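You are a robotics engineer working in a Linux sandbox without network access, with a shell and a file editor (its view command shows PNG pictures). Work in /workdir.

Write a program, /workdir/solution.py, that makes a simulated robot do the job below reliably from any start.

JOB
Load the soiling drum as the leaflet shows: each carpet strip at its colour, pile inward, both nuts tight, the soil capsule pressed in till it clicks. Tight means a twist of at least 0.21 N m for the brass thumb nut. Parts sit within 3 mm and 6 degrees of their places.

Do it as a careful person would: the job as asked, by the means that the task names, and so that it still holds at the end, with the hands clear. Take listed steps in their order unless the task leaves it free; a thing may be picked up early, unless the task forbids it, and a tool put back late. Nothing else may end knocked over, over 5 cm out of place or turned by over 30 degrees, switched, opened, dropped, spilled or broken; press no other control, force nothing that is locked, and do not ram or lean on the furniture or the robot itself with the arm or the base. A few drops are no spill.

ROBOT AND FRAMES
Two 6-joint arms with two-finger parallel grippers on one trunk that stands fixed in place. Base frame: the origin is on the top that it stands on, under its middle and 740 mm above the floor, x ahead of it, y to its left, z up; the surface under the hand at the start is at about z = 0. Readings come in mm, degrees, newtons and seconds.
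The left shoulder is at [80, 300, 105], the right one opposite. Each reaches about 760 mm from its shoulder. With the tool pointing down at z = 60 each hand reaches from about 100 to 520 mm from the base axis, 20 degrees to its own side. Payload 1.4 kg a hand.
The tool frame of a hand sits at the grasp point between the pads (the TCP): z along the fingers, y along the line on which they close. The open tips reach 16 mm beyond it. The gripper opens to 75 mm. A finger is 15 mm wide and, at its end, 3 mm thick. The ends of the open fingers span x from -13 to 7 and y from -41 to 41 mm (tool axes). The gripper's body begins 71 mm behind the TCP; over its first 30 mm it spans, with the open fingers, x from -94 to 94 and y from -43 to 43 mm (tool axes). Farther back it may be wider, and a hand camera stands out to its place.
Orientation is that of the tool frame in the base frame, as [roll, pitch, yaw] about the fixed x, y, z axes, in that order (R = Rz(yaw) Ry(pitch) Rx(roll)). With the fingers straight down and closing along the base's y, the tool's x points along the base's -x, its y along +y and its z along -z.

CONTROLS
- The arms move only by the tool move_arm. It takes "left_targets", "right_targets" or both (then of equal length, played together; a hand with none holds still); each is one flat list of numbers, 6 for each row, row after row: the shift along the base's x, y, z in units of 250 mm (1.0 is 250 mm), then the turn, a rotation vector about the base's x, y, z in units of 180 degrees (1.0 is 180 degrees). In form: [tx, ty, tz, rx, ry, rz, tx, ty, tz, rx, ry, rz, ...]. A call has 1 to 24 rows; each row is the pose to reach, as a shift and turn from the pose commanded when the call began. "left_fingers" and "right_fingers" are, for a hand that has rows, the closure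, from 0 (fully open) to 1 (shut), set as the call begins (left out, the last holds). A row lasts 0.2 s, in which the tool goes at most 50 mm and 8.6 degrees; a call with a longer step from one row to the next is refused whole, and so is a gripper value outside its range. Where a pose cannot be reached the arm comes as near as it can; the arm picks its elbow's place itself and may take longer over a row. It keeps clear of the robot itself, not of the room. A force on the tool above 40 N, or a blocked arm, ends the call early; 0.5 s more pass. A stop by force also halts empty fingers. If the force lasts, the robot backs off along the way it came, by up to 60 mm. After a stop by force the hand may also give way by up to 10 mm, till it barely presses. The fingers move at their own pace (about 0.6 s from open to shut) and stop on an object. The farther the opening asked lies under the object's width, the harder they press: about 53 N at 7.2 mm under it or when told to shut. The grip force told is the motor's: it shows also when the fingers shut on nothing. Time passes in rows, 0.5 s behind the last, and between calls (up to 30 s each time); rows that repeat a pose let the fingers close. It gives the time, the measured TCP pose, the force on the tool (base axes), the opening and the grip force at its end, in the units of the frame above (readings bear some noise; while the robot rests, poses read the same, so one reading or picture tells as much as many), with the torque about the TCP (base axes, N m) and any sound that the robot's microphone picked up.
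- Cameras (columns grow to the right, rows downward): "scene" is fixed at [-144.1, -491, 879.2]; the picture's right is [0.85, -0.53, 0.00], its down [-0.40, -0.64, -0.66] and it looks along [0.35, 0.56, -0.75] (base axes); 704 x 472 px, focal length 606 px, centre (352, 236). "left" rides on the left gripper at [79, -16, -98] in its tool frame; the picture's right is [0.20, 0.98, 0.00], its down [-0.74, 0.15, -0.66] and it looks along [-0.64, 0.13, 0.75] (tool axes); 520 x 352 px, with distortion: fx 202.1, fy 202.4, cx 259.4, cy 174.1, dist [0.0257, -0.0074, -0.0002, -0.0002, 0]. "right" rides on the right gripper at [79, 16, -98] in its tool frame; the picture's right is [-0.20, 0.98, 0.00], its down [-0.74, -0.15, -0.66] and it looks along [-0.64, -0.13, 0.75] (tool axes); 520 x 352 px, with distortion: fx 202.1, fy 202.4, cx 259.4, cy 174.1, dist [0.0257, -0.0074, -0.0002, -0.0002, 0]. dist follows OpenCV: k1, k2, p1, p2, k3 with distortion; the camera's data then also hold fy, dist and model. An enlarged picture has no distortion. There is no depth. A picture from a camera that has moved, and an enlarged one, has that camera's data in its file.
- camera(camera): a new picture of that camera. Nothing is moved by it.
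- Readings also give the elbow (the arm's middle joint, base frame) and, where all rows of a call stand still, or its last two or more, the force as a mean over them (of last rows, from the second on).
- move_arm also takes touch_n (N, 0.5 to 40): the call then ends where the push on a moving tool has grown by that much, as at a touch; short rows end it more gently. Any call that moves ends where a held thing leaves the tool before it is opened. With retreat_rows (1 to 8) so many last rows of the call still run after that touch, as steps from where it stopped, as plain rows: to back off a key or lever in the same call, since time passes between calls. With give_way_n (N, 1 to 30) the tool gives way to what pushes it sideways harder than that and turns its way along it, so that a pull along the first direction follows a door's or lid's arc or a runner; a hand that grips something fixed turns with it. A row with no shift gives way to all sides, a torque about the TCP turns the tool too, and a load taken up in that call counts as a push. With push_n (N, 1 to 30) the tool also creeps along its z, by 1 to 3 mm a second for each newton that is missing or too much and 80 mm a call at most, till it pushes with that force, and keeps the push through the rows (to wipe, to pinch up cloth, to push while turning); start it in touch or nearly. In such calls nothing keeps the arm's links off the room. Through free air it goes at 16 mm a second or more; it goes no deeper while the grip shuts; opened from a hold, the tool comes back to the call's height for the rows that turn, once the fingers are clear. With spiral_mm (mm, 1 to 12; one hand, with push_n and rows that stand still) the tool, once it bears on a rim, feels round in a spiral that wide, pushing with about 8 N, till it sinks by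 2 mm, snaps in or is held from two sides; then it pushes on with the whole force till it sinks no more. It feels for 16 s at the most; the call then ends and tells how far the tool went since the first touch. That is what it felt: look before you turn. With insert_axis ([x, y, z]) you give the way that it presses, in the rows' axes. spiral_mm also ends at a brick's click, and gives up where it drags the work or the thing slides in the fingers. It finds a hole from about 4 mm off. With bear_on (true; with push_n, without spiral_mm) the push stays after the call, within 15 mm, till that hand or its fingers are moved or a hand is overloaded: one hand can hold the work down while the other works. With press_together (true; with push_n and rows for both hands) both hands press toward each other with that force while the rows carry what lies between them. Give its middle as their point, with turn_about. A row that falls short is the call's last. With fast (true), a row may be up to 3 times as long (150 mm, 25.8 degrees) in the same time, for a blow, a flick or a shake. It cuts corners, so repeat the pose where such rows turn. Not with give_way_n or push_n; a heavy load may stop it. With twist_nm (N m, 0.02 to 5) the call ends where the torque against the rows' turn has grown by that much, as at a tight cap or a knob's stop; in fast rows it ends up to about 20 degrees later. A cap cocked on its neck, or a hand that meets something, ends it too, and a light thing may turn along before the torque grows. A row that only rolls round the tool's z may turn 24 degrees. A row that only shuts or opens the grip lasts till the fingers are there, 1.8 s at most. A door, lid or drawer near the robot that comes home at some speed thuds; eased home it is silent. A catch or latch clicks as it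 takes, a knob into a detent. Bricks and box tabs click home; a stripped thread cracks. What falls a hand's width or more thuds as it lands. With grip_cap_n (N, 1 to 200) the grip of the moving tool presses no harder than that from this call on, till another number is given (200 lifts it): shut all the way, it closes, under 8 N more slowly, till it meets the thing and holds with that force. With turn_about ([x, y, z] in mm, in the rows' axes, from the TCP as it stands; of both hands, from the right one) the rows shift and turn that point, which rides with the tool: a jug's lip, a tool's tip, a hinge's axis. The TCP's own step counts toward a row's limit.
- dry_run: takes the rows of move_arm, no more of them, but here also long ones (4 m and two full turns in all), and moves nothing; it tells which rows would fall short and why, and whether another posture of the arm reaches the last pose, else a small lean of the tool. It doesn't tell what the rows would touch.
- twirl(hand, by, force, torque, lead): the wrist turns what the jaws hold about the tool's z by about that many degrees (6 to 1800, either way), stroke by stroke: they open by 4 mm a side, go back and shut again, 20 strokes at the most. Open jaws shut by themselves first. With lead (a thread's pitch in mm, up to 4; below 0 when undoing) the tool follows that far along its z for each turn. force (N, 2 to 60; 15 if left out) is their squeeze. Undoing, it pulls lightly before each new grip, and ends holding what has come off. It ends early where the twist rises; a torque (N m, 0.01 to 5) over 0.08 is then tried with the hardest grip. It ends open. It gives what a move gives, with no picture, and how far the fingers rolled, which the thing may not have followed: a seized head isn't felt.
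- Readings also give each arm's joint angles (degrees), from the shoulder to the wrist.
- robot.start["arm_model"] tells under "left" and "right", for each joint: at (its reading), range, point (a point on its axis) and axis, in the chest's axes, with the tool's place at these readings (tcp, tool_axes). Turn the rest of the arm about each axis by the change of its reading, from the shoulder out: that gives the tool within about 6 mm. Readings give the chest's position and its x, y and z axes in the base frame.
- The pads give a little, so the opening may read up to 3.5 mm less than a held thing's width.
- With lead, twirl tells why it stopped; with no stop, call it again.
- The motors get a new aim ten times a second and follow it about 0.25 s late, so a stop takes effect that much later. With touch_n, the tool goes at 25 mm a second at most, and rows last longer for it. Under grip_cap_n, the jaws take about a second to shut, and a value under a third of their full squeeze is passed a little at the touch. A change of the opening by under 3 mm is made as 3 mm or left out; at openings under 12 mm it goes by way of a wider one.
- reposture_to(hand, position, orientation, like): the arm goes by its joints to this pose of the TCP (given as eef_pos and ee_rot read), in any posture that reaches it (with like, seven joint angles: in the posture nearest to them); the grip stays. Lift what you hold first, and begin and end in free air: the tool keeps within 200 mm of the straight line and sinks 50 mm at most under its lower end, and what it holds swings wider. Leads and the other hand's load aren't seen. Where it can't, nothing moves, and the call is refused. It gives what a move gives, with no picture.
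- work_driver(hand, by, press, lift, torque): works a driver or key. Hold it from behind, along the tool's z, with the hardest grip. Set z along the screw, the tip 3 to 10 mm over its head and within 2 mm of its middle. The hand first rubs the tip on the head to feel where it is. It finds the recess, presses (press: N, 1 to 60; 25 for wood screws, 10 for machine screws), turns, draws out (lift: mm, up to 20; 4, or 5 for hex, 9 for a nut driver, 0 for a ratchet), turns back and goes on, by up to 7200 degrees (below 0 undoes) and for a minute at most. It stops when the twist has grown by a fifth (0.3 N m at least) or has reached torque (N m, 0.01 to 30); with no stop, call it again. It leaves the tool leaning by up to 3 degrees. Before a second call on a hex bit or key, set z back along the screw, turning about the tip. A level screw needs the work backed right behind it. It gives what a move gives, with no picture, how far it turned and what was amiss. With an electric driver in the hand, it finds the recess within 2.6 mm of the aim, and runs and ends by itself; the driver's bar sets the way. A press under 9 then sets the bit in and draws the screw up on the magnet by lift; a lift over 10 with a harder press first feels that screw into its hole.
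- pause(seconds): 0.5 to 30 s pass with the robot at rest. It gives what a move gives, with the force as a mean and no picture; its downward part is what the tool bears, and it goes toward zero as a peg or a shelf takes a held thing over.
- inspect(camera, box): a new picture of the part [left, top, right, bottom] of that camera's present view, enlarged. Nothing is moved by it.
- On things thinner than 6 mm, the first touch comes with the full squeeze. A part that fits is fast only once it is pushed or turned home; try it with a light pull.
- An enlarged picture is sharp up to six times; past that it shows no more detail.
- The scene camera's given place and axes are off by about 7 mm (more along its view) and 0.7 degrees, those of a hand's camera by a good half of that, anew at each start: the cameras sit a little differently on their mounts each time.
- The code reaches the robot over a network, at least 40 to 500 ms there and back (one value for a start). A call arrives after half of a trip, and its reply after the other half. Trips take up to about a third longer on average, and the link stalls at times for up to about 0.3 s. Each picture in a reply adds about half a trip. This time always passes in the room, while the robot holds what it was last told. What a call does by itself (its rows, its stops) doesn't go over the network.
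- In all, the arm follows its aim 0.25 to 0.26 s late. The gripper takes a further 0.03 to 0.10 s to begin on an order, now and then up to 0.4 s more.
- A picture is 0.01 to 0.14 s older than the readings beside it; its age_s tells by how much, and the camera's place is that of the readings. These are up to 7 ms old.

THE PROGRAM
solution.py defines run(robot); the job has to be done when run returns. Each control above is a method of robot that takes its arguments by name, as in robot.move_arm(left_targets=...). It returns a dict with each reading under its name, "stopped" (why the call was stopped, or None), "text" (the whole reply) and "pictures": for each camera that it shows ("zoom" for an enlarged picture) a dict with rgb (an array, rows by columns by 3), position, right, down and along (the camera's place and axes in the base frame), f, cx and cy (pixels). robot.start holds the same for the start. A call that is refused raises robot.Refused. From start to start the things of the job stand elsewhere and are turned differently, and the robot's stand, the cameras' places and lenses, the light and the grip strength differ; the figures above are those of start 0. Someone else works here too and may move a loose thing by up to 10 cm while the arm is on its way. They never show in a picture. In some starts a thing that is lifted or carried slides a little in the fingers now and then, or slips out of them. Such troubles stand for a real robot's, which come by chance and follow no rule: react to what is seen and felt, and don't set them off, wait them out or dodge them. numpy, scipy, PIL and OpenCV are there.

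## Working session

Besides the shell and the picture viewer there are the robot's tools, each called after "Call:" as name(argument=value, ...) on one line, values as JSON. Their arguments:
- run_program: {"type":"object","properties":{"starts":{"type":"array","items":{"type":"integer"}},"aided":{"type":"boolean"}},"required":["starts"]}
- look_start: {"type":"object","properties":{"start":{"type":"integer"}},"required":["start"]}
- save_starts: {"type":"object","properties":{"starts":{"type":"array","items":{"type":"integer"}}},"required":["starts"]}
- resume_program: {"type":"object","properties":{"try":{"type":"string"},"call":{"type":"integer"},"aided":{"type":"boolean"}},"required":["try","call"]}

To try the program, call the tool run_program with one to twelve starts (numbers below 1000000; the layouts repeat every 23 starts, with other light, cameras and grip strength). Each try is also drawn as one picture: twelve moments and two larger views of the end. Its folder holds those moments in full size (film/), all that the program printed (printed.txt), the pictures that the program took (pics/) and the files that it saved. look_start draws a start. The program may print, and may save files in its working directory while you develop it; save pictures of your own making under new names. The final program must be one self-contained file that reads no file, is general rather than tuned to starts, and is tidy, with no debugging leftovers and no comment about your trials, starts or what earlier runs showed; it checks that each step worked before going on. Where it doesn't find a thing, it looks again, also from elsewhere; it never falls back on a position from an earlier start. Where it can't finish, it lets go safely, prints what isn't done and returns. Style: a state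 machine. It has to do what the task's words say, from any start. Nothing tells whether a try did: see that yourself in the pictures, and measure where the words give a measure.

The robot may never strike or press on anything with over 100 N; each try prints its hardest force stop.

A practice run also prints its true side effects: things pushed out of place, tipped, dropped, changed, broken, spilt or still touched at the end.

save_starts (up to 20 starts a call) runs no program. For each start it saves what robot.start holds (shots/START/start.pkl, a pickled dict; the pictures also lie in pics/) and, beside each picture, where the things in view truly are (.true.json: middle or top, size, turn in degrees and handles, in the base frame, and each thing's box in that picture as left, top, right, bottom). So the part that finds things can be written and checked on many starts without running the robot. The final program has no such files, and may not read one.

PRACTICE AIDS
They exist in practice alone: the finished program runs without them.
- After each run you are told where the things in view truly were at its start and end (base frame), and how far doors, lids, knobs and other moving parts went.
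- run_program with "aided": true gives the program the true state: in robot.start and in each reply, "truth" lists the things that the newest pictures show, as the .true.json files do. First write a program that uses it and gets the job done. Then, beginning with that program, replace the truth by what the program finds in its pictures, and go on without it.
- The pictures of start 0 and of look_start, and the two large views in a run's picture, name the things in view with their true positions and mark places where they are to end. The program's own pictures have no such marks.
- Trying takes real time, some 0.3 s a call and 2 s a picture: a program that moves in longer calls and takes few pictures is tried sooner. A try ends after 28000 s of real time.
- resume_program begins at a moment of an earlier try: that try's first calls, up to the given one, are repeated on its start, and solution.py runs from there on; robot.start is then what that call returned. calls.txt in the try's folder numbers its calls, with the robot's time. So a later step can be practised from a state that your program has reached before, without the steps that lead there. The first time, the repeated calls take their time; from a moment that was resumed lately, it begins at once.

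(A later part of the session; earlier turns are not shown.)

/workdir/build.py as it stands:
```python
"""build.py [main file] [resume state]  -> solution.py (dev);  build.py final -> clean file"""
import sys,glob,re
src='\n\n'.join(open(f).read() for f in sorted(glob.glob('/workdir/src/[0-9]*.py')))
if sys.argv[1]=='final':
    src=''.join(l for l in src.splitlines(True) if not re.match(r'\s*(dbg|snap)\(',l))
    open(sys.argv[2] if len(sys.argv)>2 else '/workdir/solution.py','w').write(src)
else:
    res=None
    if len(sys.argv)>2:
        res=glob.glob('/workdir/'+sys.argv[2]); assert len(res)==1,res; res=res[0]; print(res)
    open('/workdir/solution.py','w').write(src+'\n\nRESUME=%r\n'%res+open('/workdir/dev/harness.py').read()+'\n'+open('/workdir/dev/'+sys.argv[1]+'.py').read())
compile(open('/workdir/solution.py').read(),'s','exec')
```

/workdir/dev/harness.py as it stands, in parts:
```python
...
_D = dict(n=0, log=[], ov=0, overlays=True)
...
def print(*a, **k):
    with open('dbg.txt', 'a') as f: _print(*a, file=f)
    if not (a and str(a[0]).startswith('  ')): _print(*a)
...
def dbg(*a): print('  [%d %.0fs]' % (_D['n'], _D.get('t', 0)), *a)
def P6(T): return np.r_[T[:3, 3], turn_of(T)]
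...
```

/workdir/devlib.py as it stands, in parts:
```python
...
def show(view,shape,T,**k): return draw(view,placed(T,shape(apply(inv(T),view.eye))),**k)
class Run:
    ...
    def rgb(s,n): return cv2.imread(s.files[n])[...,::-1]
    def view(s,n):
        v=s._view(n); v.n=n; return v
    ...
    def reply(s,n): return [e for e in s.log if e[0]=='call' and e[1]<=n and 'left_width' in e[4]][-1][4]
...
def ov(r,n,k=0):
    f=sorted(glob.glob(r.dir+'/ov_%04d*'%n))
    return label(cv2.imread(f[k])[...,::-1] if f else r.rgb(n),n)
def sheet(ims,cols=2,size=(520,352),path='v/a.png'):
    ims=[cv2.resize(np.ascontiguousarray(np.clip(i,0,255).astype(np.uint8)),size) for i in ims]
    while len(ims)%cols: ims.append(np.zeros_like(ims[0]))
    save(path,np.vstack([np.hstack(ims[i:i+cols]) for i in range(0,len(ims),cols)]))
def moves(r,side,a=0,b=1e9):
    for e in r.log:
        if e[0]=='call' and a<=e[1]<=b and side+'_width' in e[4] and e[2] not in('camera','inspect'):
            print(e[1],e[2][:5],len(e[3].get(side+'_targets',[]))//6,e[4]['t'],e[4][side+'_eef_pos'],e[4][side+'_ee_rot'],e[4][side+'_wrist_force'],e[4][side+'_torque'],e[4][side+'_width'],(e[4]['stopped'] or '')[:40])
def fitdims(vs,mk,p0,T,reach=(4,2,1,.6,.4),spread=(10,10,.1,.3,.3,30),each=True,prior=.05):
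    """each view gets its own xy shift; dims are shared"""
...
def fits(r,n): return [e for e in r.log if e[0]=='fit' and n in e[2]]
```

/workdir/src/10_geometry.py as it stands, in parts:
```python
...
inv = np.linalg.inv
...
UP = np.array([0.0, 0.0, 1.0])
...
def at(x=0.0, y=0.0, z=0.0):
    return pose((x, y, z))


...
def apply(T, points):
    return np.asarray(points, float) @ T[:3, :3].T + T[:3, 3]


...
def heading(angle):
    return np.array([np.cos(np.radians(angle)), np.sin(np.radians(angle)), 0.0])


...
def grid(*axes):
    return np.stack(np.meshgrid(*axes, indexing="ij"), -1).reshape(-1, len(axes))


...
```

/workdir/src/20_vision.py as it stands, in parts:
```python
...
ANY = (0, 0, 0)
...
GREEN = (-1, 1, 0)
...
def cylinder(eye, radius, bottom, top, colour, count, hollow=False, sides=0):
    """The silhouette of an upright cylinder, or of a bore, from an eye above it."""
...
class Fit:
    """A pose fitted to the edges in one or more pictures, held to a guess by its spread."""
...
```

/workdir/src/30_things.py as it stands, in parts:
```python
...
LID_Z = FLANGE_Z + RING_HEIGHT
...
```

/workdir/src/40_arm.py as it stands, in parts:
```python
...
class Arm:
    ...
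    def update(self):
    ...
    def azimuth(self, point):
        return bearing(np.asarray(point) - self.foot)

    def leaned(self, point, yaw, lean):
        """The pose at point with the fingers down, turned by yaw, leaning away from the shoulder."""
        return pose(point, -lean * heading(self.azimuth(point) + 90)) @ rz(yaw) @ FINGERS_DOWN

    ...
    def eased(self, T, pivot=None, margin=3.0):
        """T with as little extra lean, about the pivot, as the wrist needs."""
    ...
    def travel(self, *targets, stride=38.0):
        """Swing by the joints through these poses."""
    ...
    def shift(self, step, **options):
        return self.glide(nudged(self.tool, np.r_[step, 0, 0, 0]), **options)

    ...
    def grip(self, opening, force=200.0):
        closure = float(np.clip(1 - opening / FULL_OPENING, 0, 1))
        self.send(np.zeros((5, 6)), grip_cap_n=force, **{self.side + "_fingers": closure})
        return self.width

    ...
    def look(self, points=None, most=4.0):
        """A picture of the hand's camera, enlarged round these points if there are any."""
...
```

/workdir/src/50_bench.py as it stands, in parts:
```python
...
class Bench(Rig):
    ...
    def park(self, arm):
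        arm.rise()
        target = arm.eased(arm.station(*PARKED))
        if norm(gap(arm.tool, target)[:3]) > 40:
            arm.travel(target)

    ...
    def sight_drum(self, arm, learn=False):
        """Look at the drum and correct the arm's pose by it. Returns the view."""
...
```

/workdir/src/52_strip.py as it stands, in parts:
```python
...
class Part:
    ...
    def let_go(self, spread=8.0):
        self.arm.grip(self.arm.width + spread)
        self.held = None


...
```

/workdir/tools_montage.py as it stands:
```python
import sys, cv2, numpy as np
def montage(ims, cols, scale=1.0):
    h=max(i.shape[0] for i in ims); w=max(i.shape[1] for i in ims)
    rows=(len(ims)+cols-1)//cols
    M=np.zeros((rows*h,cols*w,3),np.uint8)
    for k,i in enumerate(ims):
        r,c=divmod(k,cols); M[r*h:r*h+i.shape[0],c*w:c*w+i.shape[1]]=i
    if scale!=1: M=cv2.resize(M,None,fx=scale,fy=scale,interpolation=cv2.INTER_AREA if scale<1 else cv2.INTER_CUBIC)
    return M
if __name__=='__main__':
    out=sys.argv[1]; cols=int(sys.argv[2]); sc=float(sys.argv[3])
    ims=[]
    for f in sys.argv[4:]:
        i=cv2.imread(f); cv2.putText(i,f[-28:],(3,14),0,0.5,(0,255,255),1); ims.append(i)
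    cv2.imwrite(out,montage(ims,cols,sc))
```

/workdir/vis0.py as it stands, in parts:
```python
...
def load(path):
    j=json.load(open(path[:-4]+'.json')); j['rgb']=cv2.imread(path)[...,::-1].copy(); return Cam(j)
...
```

```bash
cd /workdir && rm -f v/a.png && python3 -c "
from devlib import *
r=Run('023')
sheet([ov(r,563),ov(r,569),ov(r,578),ov(r,579),ov(r,580),ov(r,591),r.rgb(604),ov(r,556)],2,(720,487))
moves(r,'left',580,605)
print(r.reply(601)['text'])
"
```

```text
581 move_ 2 985.9 [296.6, 105.1, 198.6] [-179.4, 14.1, 139.0] [0.4, 0.5, 0.1] [-0.03, 0.0, -0.02] 25.7 
582 move_ 2 987.0 [296.6, 105.0, 192.9] [-179.2, 13.3, 139.6] [-0.7, 1.8, -1.2] [-0.01, -0.01, -0.03] 25.7 
583 move_ 7 988.4 [296.1, 106.0, 193.2] [-179.2, 13.3, 139.7] [-2.2, 2.2, -3.2] [-0.02, 0.0, 0.02] 25.7 stopped in row 3 (left hand): the force 
584 move_ 7 989.8 [295.0, 106.2, 194.3] [-179.2, 13.5, 139.5] [-0.2, 0.3, -0.9] [0.0, -0.01, 0.03] 25.7 stopped in row 4 (left hand): the force 
585 move_ 2 991.0 [295.5, 106.3, 192.5] [-179.4, 13.8, 139.5] [-0.7, 0.1, 4.8] [0.05, 0.03, 0.0] 25.7 
586 move_ 2 992.1 [295.4, 107.0, 191.8] [-179.4, 14.4, 139.5] [-1.4, -0.6, 9.5] [0.01, 0.03, 0.01] 25.7 
587 move_ 7 993.5 [292.2, 109.0, 193.5] [-179.3, 14.4, 139.5] [0.3, 0.7, 0.3] [0.0, 0.04, 0.0] 25.7 stopped in row 3 (left hand): the force 
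588 move_ 7 994.8 [293.2, 108.3, 191.8] [-179.3, 14.5, 139.5] [-0.3, 0.1, -0.8] [0.05, 0.05, -0.03] 25.4 stopped in row 3 (left hand): the force 
589 move_ 13 997.2 [292.0, 108.7, 173.5] [-179.3, 14.1, 139.5] [0.1, -0.4, -3.1] [-0.02, -0.01, 0.0] 25.4 stopped in row 8 (left hand): the force 
590 move_ 9 999.1 [291.6, 109.1, 172.1] [-179.2, 14.7, 139.4] [-1.4, -0.1, -0.9] [0.0, 0.0, -0.01] 25.4 stopped in row 6 (left hand): the force 
592 move_ 4 1001.0 [291.5, 109.1, 171.6] [-179.2, 14.5, 139.4] [-1.1, 0.6, 2.1] [0.01, 0.01, -0.01] 25.4 
593 move_ 4 1002.6 [291.8, 109.3, 170.0] [-179.2, 14.6, 139.4] [-0.1, -0.4, 4.9] [0.04, 0.02, -0.02] 25.4 
594 move_ 4 1004.1 [291.2, 109.2, 169.2] [-179.3, 15.2, 139.4] [-0.8, 0.8, 6.6] [0.06, 0.05, 0.0] 25.4 
595 move_ 4 1005.6 [291.0, 109.3, 168.7] [-179.3, 15.4, 139.4] [0.1, 1.1, 9.4] [0.05, 0.03, 0.0] 25.4 
596 move_ 4 1007.2 [290.7, 109.7, 168.0] [-179.3, 15.8, 139.4] [-1.7, 0.2, 10.4] [0.03, -0.02, -0.03] 25.4 
597 move_ 4 1008.7 [290.6, 110.0, 167.3] [-179.3, 16.1, 139.4] [-1.2, 0.7, 13.0] [0.07, 0.06, -0.02] 25.4 
598 move_ 4 1010.3 [290.2, 110.0, 166.8] [-179.3, 16.6, 139.4] [-2.1, 0.2, 15.9] [0.11, 0.14, -0.02] 25.4 
599 move_ 4 1011.8 [290.1, 110.2, 166.5] [-179.3, 17.0, 139.4] [-2.0, 1.3, 17.3] [0.09, 0.12, -0.03] 25.4 
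600 move_ 4 1013.4 [290.2, 110.4, 166.2] [-179.4, 17.7, 139.4] [-2.9, 1.8, 18.8] [0.07, 0.14, -0.02] 25.4 
601 move_ 4 1014.9 [291.2, 109.2, 151.7] [-179.4, 16.3, 139.3] [-1.4, 1.2, 12.7] [0.02, 0.13, -0.02] 25.4 
602 move_ 5 1016.9 [292.7, 108.1, 133.1] [-179.3, 13.7, 139.4] [0.1, 0.0, 1.2] [-0.01, 0.02, 0.0] 37.4 
603 move_ 4 1018.4 [292.8, 108.5, 159.5] [-179.3, 13.8, 139.4] [-0.5, -0.2, 0.2] [0.01, -0.01, 0.02] 37.4 
605 move_ 11 1021.7 [225.7, 370.7, 206.7] [179.2, 20.7, -160.0] [0.0, -0.5, -2.5] [-0.02, -0.06, 0.01] 37.4 
t: 1014.9
left_eef_pos: [291.2, 109.2, 151.7]
left_ee_rot: [-179.4, 16.3, 139.3]
left_wrist_force: [-1.4, 1.2, 12.7]
left_torque: [0.02, 0.13, -0.02]
left_width: 25.4
left_gripper_force: 59.8
left_joint angles: [39.2, 0.9, 0.0, 97.1, 65.8, 88.9, -1.4]
left_elbow: [79.1, 285.0, 368.9]
right_eef_pos: [248.3, -352.0, 201.1]
right_ee_rot: [178.7, 21.2, 160.9]
right_wrist_force: [-0.2, -0.8, 1.1]
right_torque: [0.01, 0.01, 0.05]
right_width: 49.4
right_gripper_force: 0.1
right_joint angles: [-16.2, -23.4, 0.0, 105.3, 76.8, 89.8, 2.7]
right_elbow: [-21.2, -275.9, 346.8]
left joints allow a turn about the tool's z of: [120.0, -120.0]
chest position: [-0.0, 0.1, 105.0]
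chest axes: [[1.0, 0.0, 0.0001], [0.0, 1.0, 0.0], [-0.0001, 0.0, 1.0]]
heard: snap
```

View /workdir/v/a.png

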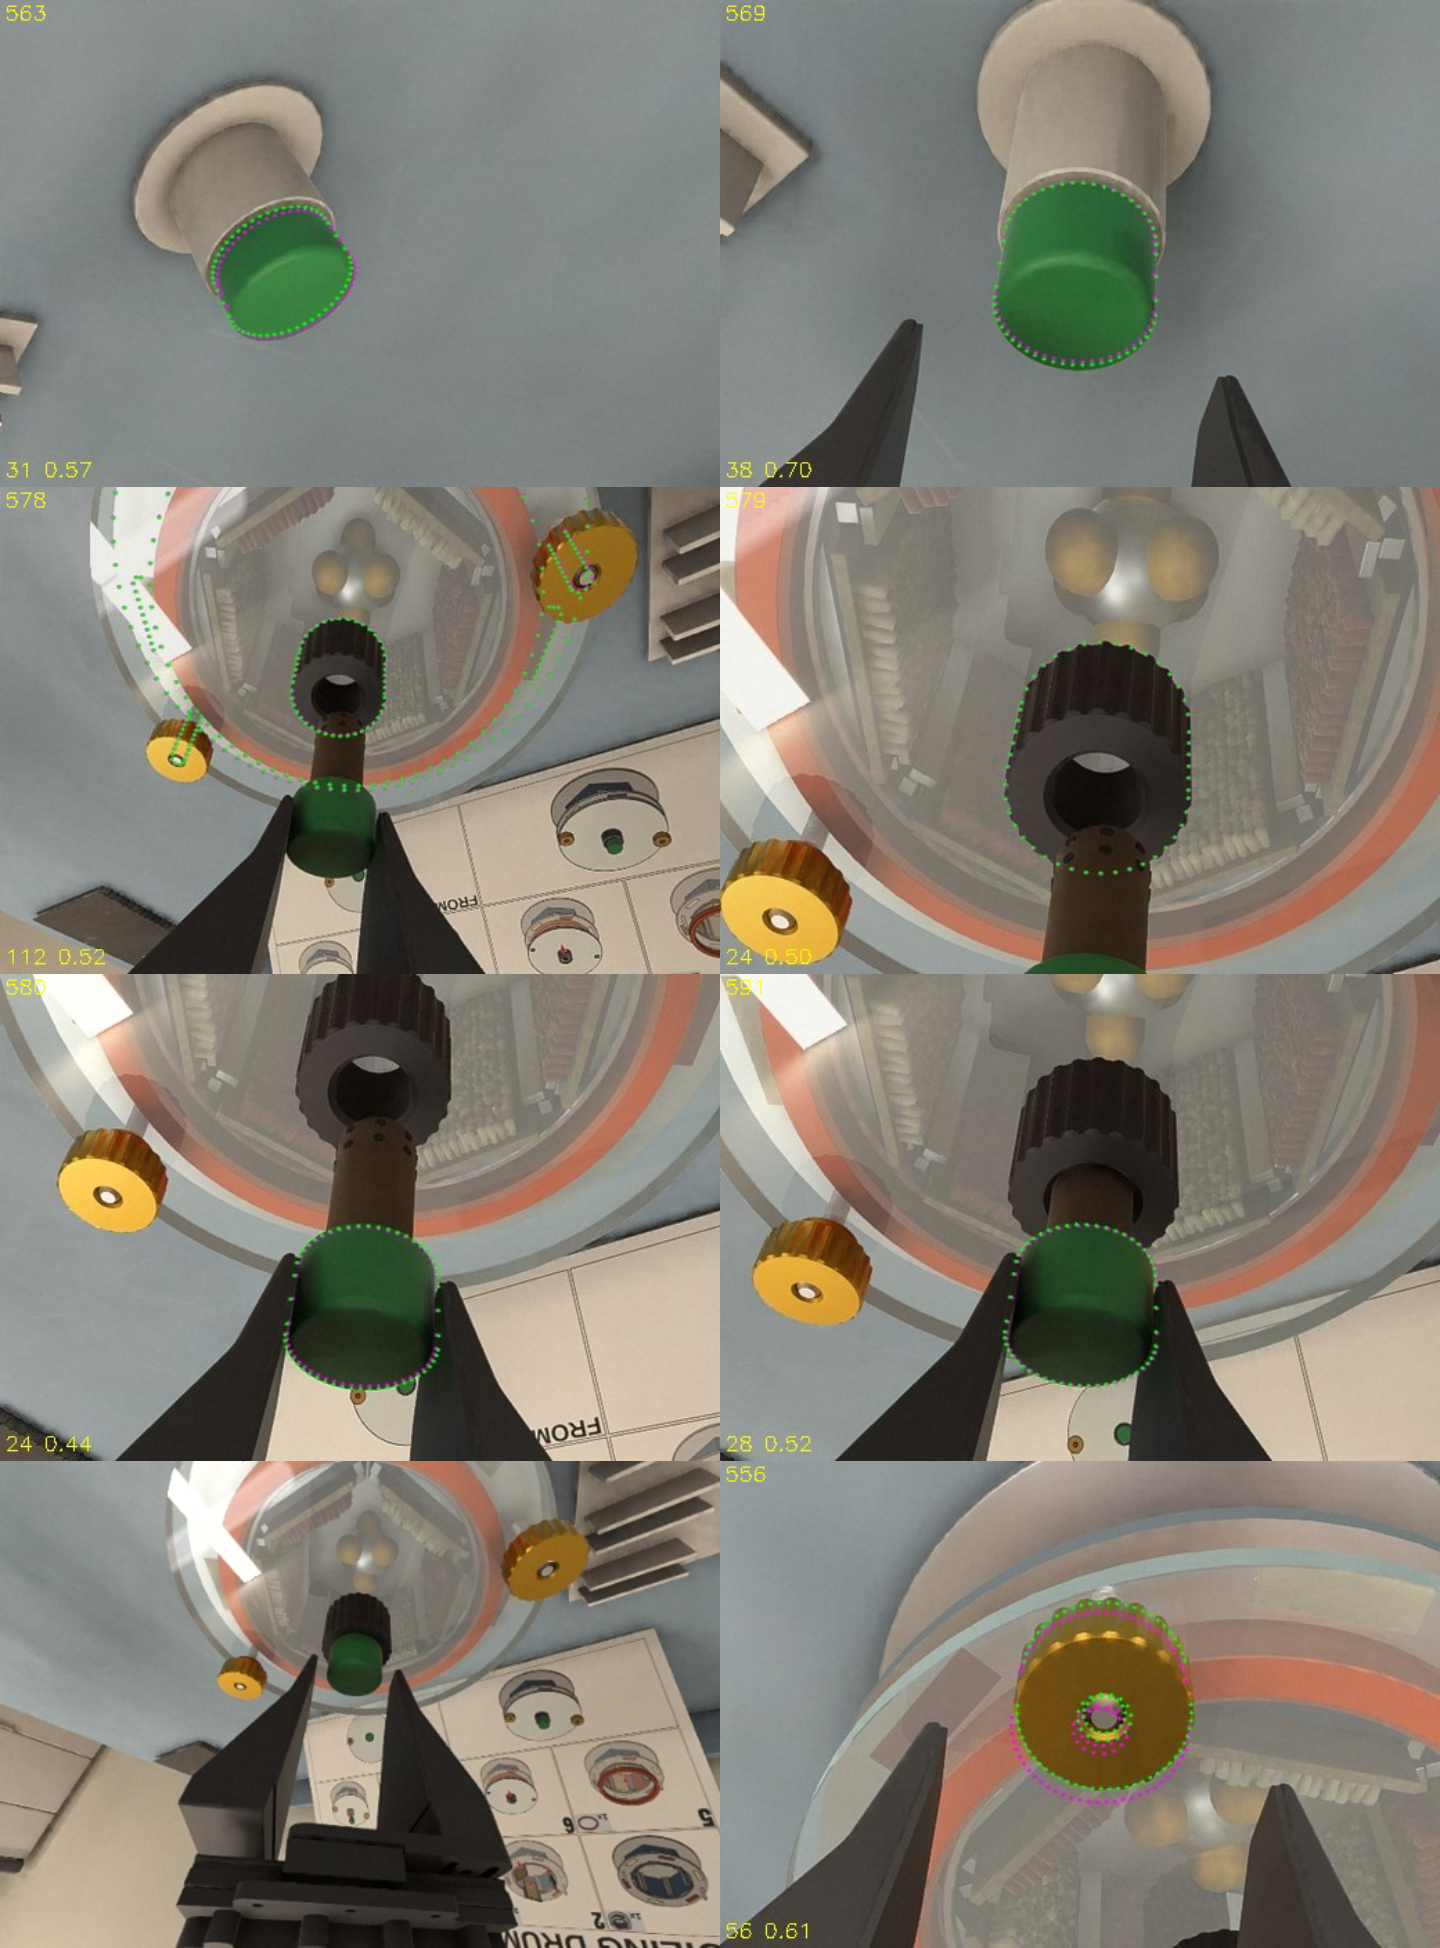

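View /workdir/runs/023_start2/film.png

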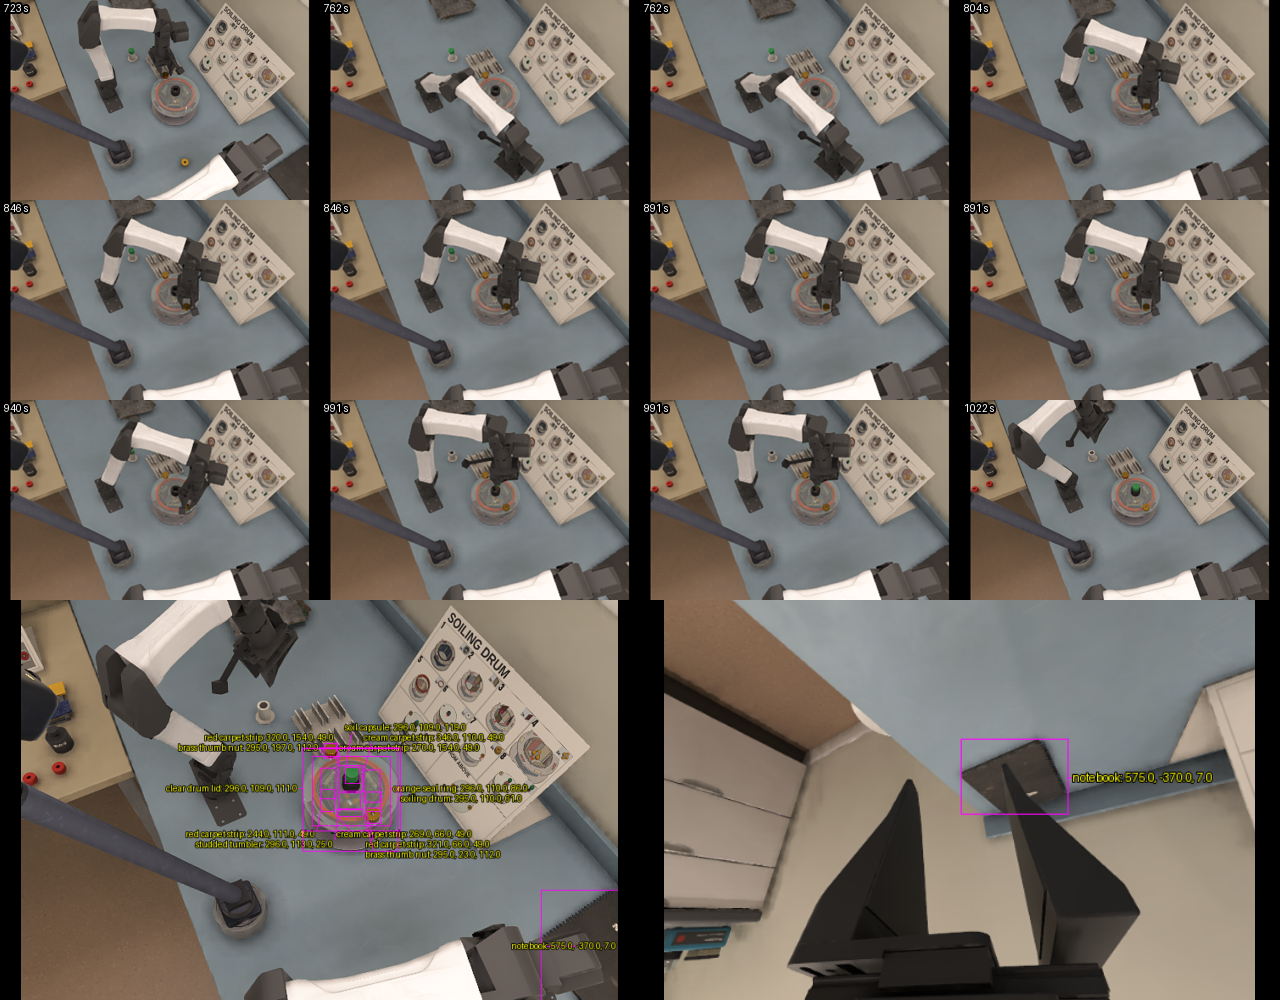

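```bash
cd /workdir && rm -f v/a.png && ls start0/pics runs/023_start2/film | head -40; python3 -c "
from devlib import *
r=Run('023')
a=r.rgb(604)[130:230,190:330]; b=r.rgb(578)[230:352,330:520]
c=cv2.imread(sorted(glob.glob('runs/023_start2/film/*'))[-1])[...,::-1]; print(c.shape)
sheet([a,b,r.rgb(580),r.rgb(591)],2,(760,520))
"; python3 - <<'E'
import json,glob
for f in glob.glob('/workdir/shots/2/pics/*scene*.true.json'):
    for t in json.load(open(f)) if isinstance(json.load(open(f)),list) else json.load(open(f)).values():
        print(str(t)[:400])
E
```

```text
runs/023_start2/film:
00_723s.png
01_762s.png
02_762s.png
03_804s.png
04_846s.png
05_846s.png
06_891s.png
07_891s.png
08_940s.png
09_991s.png
10_991s.png
11_1022s.png

start0/pics:
000_left.json
000_left.png
000_right.json
000_right.png
000_scene.json
000_scene.png
(400, 640, 3)
0.0
[{'name': 'cream carpet strip', 'centre': [312.0, 285.0, 48.0], 'size': [50.0, 11.0, 86.0], 'yaw': -90.0, 'tilt': 3, 'foot_top_z': [5.0, 91.0], 'box': [344, 140, 361, 185]}, {'name': 'red carpet strip', 'centre': [312.0, 375.0, 48.0], 'size': [50.0, 11.0, 86.0], 'yaw': -90.0, 'tilt': 3, 'foot_top_z': [5.0, 91.0], 'box': [324, 108, 341, 153]}, {'name': 'cream carpet strip', 'centre': [358.0, 285.0,
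```

View /workdir/v/a.png

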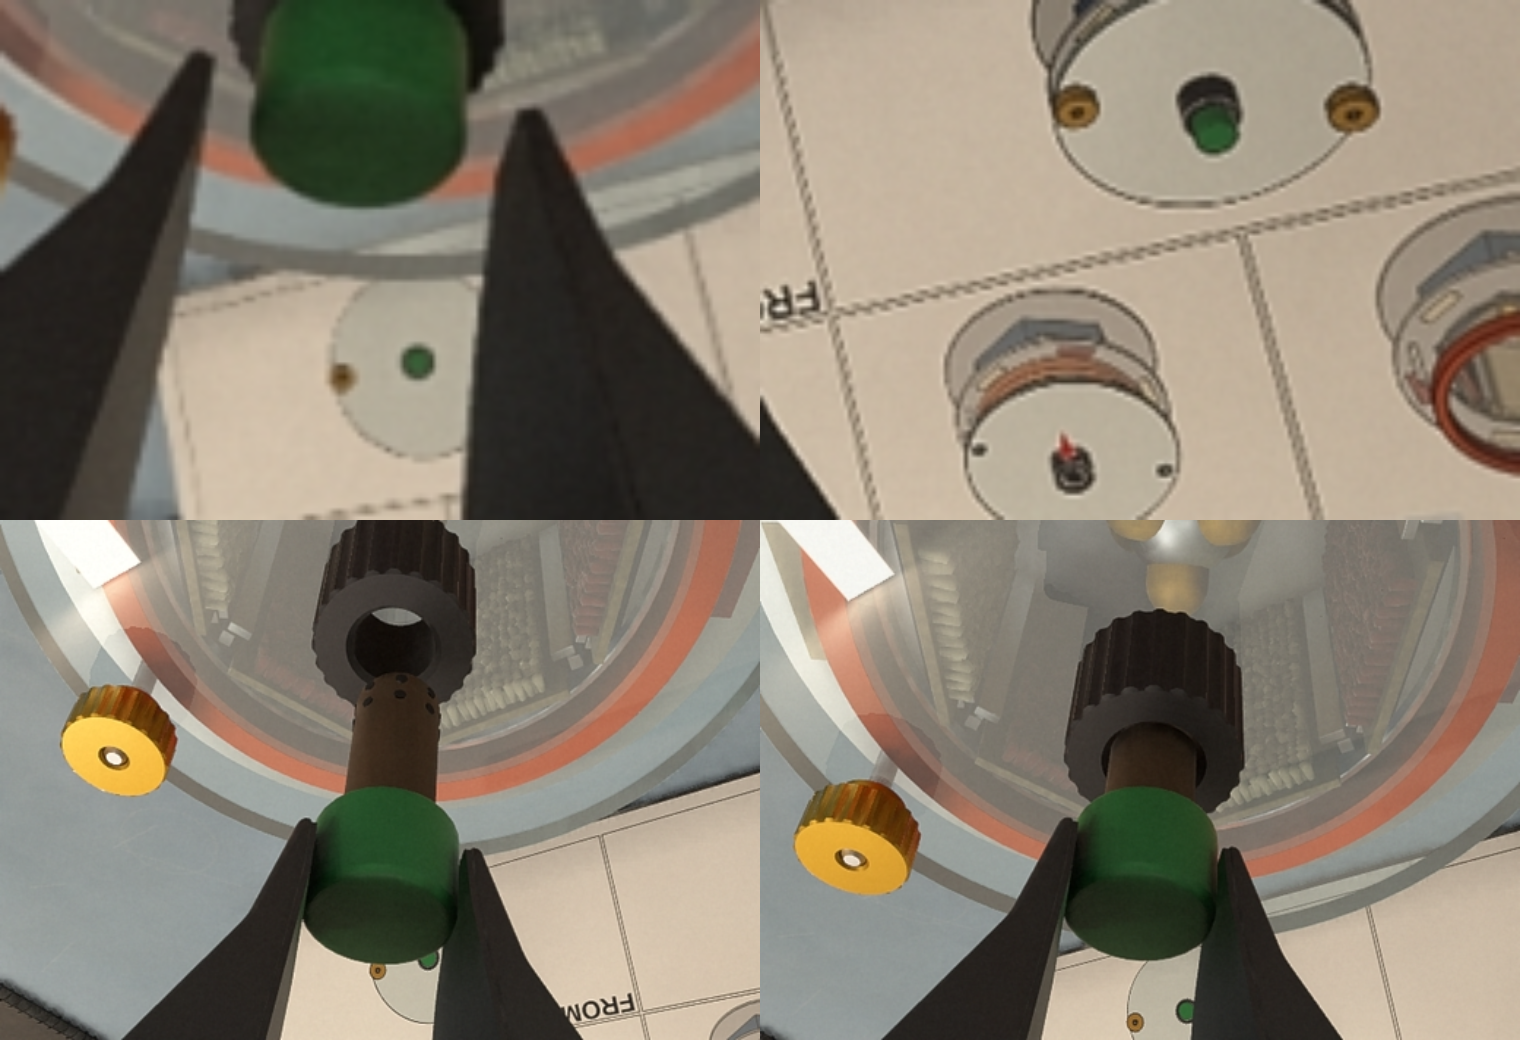

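```bash
cd /workdir && ls runs/023_start2/state*; cat > dev/m7.py <<'E'
JOB=[]
def main(job):
    b=job.bench; JOB.append(job); arm=b.left
    b.reply=_D['robot'].start; _D['n']=601; arm.update(); b.right.update()
    p=job.part
    for k in range(7):
        arm.shift(-UP * 4, stride=2)
        dbg(P6(inv(b.drum) @ p.carried), arm.force, b.reply['left_torque'])
    arm.shift(UP*45); dbg(P6(inv(b.drum) @ p.carried), arm.force)
    arm.look(apply(p.carried, grid((-22, 22), (-22, 22), (5, -65))))
    p.let_go(14); arm.shift(UP*40); arm.grip(75)
    middle=b.drum[:3,3]; az=arm.azimuth(middle)
    for roll,back,z,lean in ((0,20,190,12),(-60,30,190,15),(60,30,190,15),(0,100,175,45),(-20,110,170,60)):
        try:
            arm.travel(arm.eased(arm.leaned(middle - back * heading(az) + UP * z, az + roll, lean)))
            b.sight_drum(arm)
            arm.look(apply(b.drum, grid((-25, 25), (-25, 25), (85, 155))))
        except Trouble as t: dbg(t)
    b.park(arm)
E
python3 build.py m7 'runs/023_start2/state_0584*'; python3 build.py m7 'runs/023_start2/state_*entered*'
```

```text
runs/023_start2/state_0466_place.pkl
runs/023_start2/state_0479_check.pkl
runs/023_start2/state_0484_secure.pkl
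runs/023_start2/state_0556_find.pkl
runs/023_start2/state_0563_pick.pkl
runs/023_start2/state_0574_place.pkl
runs/023_start2/state_0588_entered.pkl
runs/023_start2/state_0603_check.pkl
runs/023_start2/state_0604_secure.pkl
runs/023_start2/state_0604_stop.pkl
/workdir/runs/023_start2/state_0588_entered.pklTraceback (most recent call last):
  File "/workdir/build.py", line 10, in <module>
    res=glob.glob('/workdir/'+sys.argv[2]); assert len(res)==1,res; res=res[0]; print(res)
                                                   ^^^^^^^^^^^
AssertionError: []
```

Call:
resume_program(try="023_start2", call=601)

```text
start 2: the program ran to its end; ended at 1053 s after 28 calls; force stops 0; side effects: none; picture: runs/024_start2/film.png
truly, at the start (base frame, mm): cream carpet strip middle [312.0, 285.0, 48.0], turned -90.0 degrees; red carpet strip middle [312.0, 375.0, 48.0], turned -90.0 degrees; cream carpet strip middle [358.0, 285.0, 48.0], turned -90.0 degrees; red carpet strip middle [358.0, 375.0, 48.0], turned -90.0 degrees; cream carpet strip middle [404.0, 285.0, 48.0], turned -90.0 degrees; red carpet strip middle [404.0, 375.0, 48.0], turned -90.0 degrees; studded tumbler middle [121.0, -130.0, 19.0], turned -123.0 degrees; orange seal ring middle [265.0, 565.0, 8.0], turned -104.0 degrees; clear drum lid middle [367.0, -151.0, 17.0], turned -89.0 degrees; brass thumb nut middle [157.0, 48.0, 10.0], turned -60.0 degrees; brass thumb nut middle [207.0, -136.0, 10.0], turned -109.0 degrees; soil capsule middle [240.0, 440.0, 34.0], turned -90.0 degrees; notebook middle [575.0, -370.0, 7.0], turned -86.0 degrees; soiling drum middle [295.0, 110.0, 61.0], turned -90.0 degrees; leaflet middle [585.0, 111.0, 133.0], turned -90.0 degrees
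truly, at the end (base frame, mm): cream carpet strip middle [269.0, 66.0, 49.0], turned 150.0 degrees; red carpet strip middle [244.0, 110.0, 49.0], turned 90.0 degrees; cream carpet strip middle [270.0, 154.0, 49.0], turned 30.0 degrees; red carpet strip middle [321.0, 66.0, 49.0], turned -150.0 degrees; cream carpet strip middle [346.0, 110.0, 49.0], turned -90.0 degrees; red carpet strip middle [321.0, 154.0, 49.0], turned -30.0 degrees; studded tumbler middle [296.0, 113.0, 25.0], turned -135.0 degrees; orange seal ring middle [296.0, 110.0, 86.0], turned 170.0 degrees; clear drum lid middle [296.0, 109.0, 111.0], turned -90.0 degrees; brass thumb nut middle [295.0, 197.0, 112.0], turned -85.0 degrees; brass thumb nut middle [295.0, 23.0, 112.0], turned -80.0 degrees; soil capsule middle [296.0, 109.0, 118.0], turned -167.0 degrees; soiling drum middle [295.0, 110.0, 61.0], turned -90.0 degrees; notebook middle [575.0, -370.0, 7.0], turned -86.0 degrees
real 94 s cpu 1 s calls 629 robot 1053 s
```

```bash
cd /workdir && grep -v '] stopped in' runs/024_start2/dbg.txt | cut -c1-170
```

```text
  [602 1016s] [ -5.15   4.   149.93  -0.3   -3.46 -70.71] [-2.   2.  15.8] [0.03, 0.19, 0.0]
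  [603 1018s] [ -5.21   4.06 149.59  -0.34  -3.77 -70.72] [-2.7  1.4 17.8] [0.0, 0.18, 0.0]
  [604 1020s] [ -5.34   4.15 149.45  -0.37  -4.09 -70.72] [-1.9  2.8 20. ] [0.07, 0.16, 0.0]
  [605 1021s] [ -5.46   4.18 148.95  -0.44  -4.82 -70.71] [-2.8  2.6 21.5] [0.09, 0.17, -0.01]
  [606 1023s] [ -5.19   3.93 146.94  -0.44  -4.82 -70.7 ] [-2.6  2.7 21.6] [0.12, 0.17, -0.03]
  [607 1024s] [ -5.13   3.89 145.8   -0.51  -5.24 -70.79] [-4.3  3.4 23.9] [0.09, 0.2, -0.02]
  [608 1026s] [ -5.12   4.14 145.05  -0.43  -5.67 -70.74] [-4.4  2.3 26.7] [0.09, 0.16, -0.01]
  [609 1028s] [ -3.51   2.64 151.4   -0.21  -1.24 -70.85] [-2.   2.   3.3]
  [615 1034s] drum left [ 0.15 -0.81  0.73 -0.27 -0.22 -0.46] 108 0.47 0.21
  [618 1038s] drum left [-0.17  0.17 -0.38 -0.14  0.29  0.09] 124 0.61 0.2
  [621 1043s] drum left [-0.07  0.39 -0.48  0.4  -0.24  0.43] 129 0.55 0.21
  [624 1046s] drum left [ 0.1   0.39 -1.64 -0.55 -0.1   0.09] 138 0.53 0.22
  [627 1049s] drum left [ 0.24  0.55 -3.1   0.31  0.38 -0.07] 128 0.51 0.27
real 94 s cpu 1 s calls 629 robot 1053 s
```

```bash
cd /workdir && rm -f v/a.png && python3 -c "
from devlib import *
r=Run('024')
ns=[616,619,622,625,628]
vs=[r.view(n) for n in ns]
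D=fits(r,615)[0][3]
print(P6(D))
def mk(p):
    return lambda eye: cylinder(eye,p[0],-p[1],-p[2],GREEN,48,sides=3)
ims=[]
for v in vs:
    T=D@at(z=148.5)
    f=Fit([(v,knob_shape)],D@at(z=LID_Z),(3,3,3,.1,.1,.1),(2,1,.5)); 
    g=Fit([(v,capsule_shape)],T,(3,3,3,.1,.1,.1),(3,2,1,.5)); print(P6(inv(D)@f.T)[:3],f.share,P6(inv(D)@g.T)[:3],g.share)
    im=show(v,capsule_shape,T,sc=1); ims.append(show(v,knob_shape,D@at(z=LID_Z),sc=1,im=im,col=(255,0,255)))
ims.append(r.rgb(610))
fitdims(vs,mk,(13,16,.7),D@at(z=148.5),spread=(1,1,.05,.1,.1,.1),reach=(2,1,.6,.4))
sheet(ims,2,(760,520))
"
```

```text
[292.04  98.13   0.     0.     0.    -1.96]
[-0.88  0.34 96.01] 0.625 [ -3.58   2.04 152.5 ] 0.6296296296296297
[-0.36  1.09 96.26] 0.625 [ -1.4    4.37 153.1 ] 0.7037037037037037
[-0.66 -0.25 95.72] 0.625 [ -4.03  -0.65 153.1 ] 0.8703703703703703
[-1.88  1.09 94.93] 0.8125 [ -2.11   1.07 148.99] 0.5555555555555556
[-2.35  1.95 94.17] 0.7916666666666666 [ -2.46   2.16 148.46] 0.5185185185185185
[13.16 18.58  0.77] [np.float64(1.0), np.float64(0.96), np.float64(1.0), np.float64(0.93), np.float64(0.61)]
    [292.4   97.59 148.52   0.    -0.01  -1.96]
    [292.65  97.73 148.54  -0.03   0.03  -1.96]
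    [292.58  97.44 148.49   0.06  -0.01  -1.96]
    [291.14  98.45 148.56  -0.19  -0.26  -1.96]
    [291.26  98.84 148.46  -0.03  -0.01  -1.96]
```

View /workdir/v/a.png

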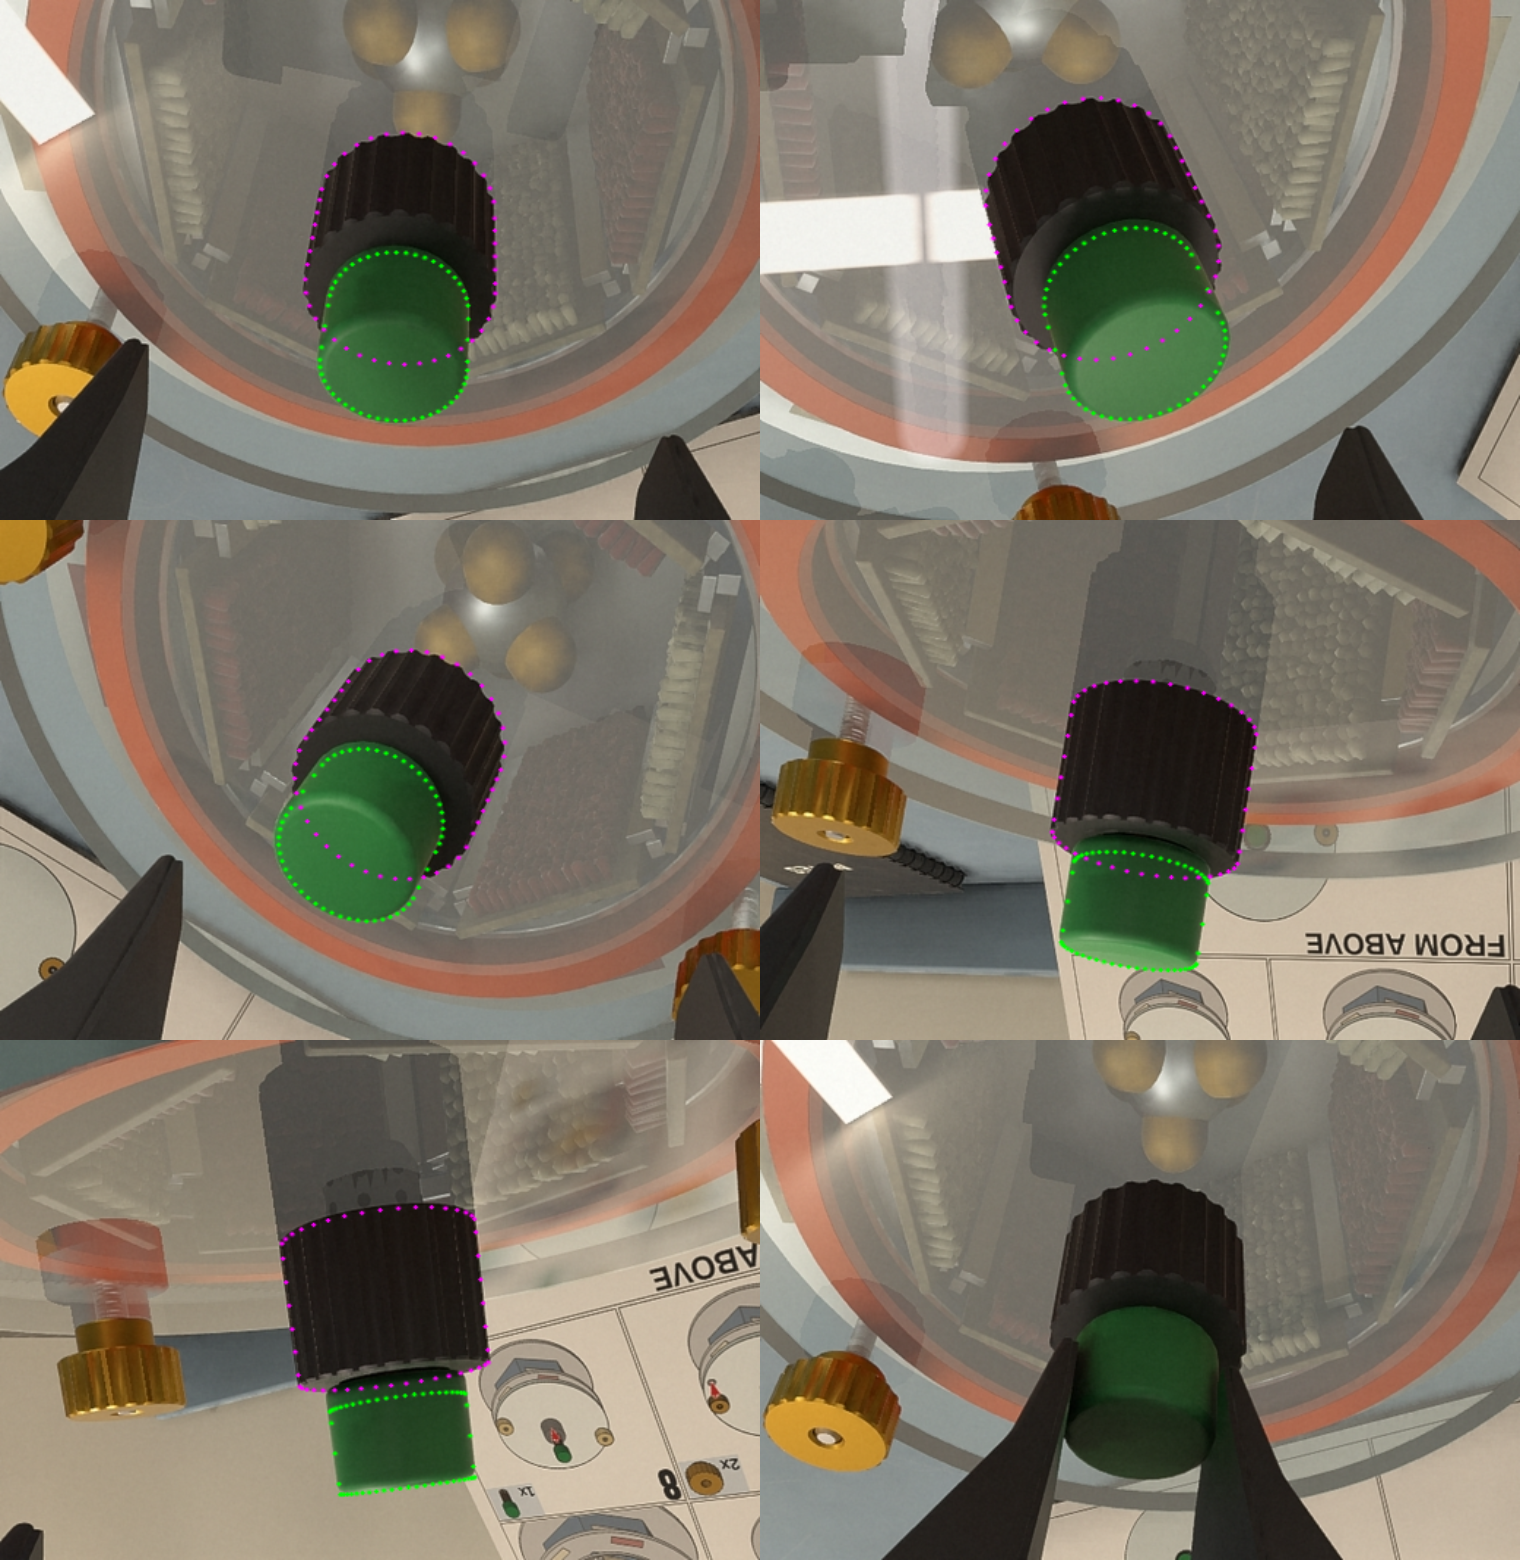

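```bash
cd /workdir && cat dev/m3.py; rm -f v/a.png && python3 -c "
from devlib import *
r=Run('023')
vs=[r.view(n) for n in (580,)]
T=fits(r,580)[0][3]
def mk(p):
    def f(eye):
        sh=cylinder(eye,p[0],-p[1],-18,ANY,24,sides=10)
        sh=sh[(sh[:,2]<-32)]
        return np.vstack([cylinder(eye,13.15,-18.6,-.8,GREEN,48,sides=3),sh])
    return f
ims=fitdims(vs,mk,(8.5,59),T,spread=(3,3,3,1,1,.1),reach=(3,2,1,.6,.4))
print(P6(T))
for n in (563,567,569):
    v=r.view(n); g=fits(r,n)[0][3]
    sh=lambda eye: cylinder(eye,13.15,-18.6,-.8,GREEN,48,sides=3)
    f=Fit([(v,sh)],g,(5,5,3,.5,.5,.1),(3,2,1,.7)); print(P6(f.T),f.share); ims.append(show(v,sh,f.T,sc=1))
sheet(ims,2,(760,520))
"
```

```text
def main(job):
    b=job.bench
    b.take_over(b.right); b.calibrate(b.right)
    job.parts=[Tumbler(b,b.right),Ring(b,b.left),Lid(b,b.right)]; job.state='find'
    while job.state != "end":
        job.step()Traceback (most recent call last):
  File "<string>", line 12, in <module>
    ims=fitdims(vs,mk,(8.5,59),T,spread=(3,3,3,1,1,.1),reach=(3,2,1,.6,.4))
  File "/workdir/devlib.py", line 56, in fitdims
    q=least_squares(res,np.r_[p,np.zeros(2*len(vs))],loss='cauchy',f_scale=1).x; p=q[:n]; Ts=[Ts[i]@at(*q[n+2*i:n+2*i+2]) for i in range(len(vs))]
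      ~~~~~~~~~~~~~^^^^^^^^^^^^^^^^^^^^^^^^^^^^^^^^^^^^^^^^^^^^^^^^^^^^^^^^^^
    return func(*args, **kwargs)
    result = trf(vector_fun.fun, vector_fun.jac, x0, f0, J0, lb, ub, ftol, xtol,
                 gtol, max_nfev, x_scale, loss_function, tr_solver,
                 tr_options.copy(), verbose, callback=callback_wrapped)
    return trf_no_bounds(
        fun, jac, x0, f0, J0, ftol, xtol, gtol, max_nfev, x_scale,
        loss_function, tr_solver, tr_options, verbose, callback=callback)
    f_new = fun(x_new)
    self._update_fun()
    ~~~~~~~~~~~~~~~~^^
    self.f = self.fun_wrapped(xp_copy(self.x))
             ~~~~~~~~~~~~~~~~^^^^^^^^^^^^^^^^^
    return np.atleast_1d(self.fun(x))
                         ~~~~~~~~^^^
    return self.f(x, *self.args, **self.kwargs)
           ~~~~~~^^^^^^^^^^^^^^^^^^^^^^^^^^^^^^
  File "/workdir/devlib.py", line 55, in res
    return np.concatenate([((v.project(apply(Ts[i]@at(*q[n+2*i:n+2*i+2]),mk(q[:n])(d[0])[d[2],:3]))-d[3][d[2]])*d[4][d[2]]).sum(1) for i,(v,d) in enumerate(zip(vs,D))]+[(q[:n]-p0)*prior])
                                                                         ~~~~~~~~~~~~~~~^^^^^^^^^
IndexError: boolean index did not match indexed array along axis 0; size of axis is 77 but size of corresponding boolean axis is 79
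```

View /workdir/v/a.png

```text
The path /workdir/v/a.png does not exist. Please provide a valid path.
```

```bash
cd /workdir && rm -f v/a.png && python3 -c "
from devlib import *
r=Run('023')
vs=[r.view(n) for n in (580,)]
T=fits(r,580)[0][3]
def mk(p):
    def f(eye):
        sh=cylinder(eye,8.5,-59,-18,ANY,24,sides=10)
        sh=sh[(sh[:,2]<-32)]
        sh[:,:2]*=p[0]/8.5; sh[sh[:,2]<-58.5,2]=-p[1]
        return np.vstack([cylinder(eye,13.15,-18.6,-.8,GREEN,48,sides=3),sh])
    return f
ims=fitdims(vs,mk,(8.5,59),T,spread=(3,3,3,1,1,.1),reach=(3,2,1,.6,.4))
print(P6(T))
for n in (563,567,569):
    v=r.view(n); g=fits(r,n)[0][3]
    sh=lambda eye: cylinder(eye,13.15,-18.6,-.8,GREEN,48,sides=3)
    f=Fit([(v,sh)],g,(5,5,3,.5,.5,.1),(3,2,1,.7)); print(P6(f.T),f.share); ims.append(show(v,sh,f.T,sc=1))
sheet(ims,2,(760,520))
"
```

```text
[ 8.88 58.46] [np.float64(0.78)]
    [294.39  99.72 201.86   0.01  -2.5  -72.78]
[291.91 101.93 203.71  -0.59  -0.36 -72.8 ]
[247.52 429.52  64.06   0.03   0.    -0.  ] 0.9444444444444444
[247.66 428.85  64.56   0.1    0.06   2.58] 0.9814814814814815
[247.45 428.85  64.41   0.22   0.08   5.04] 0.9814814814814815
```

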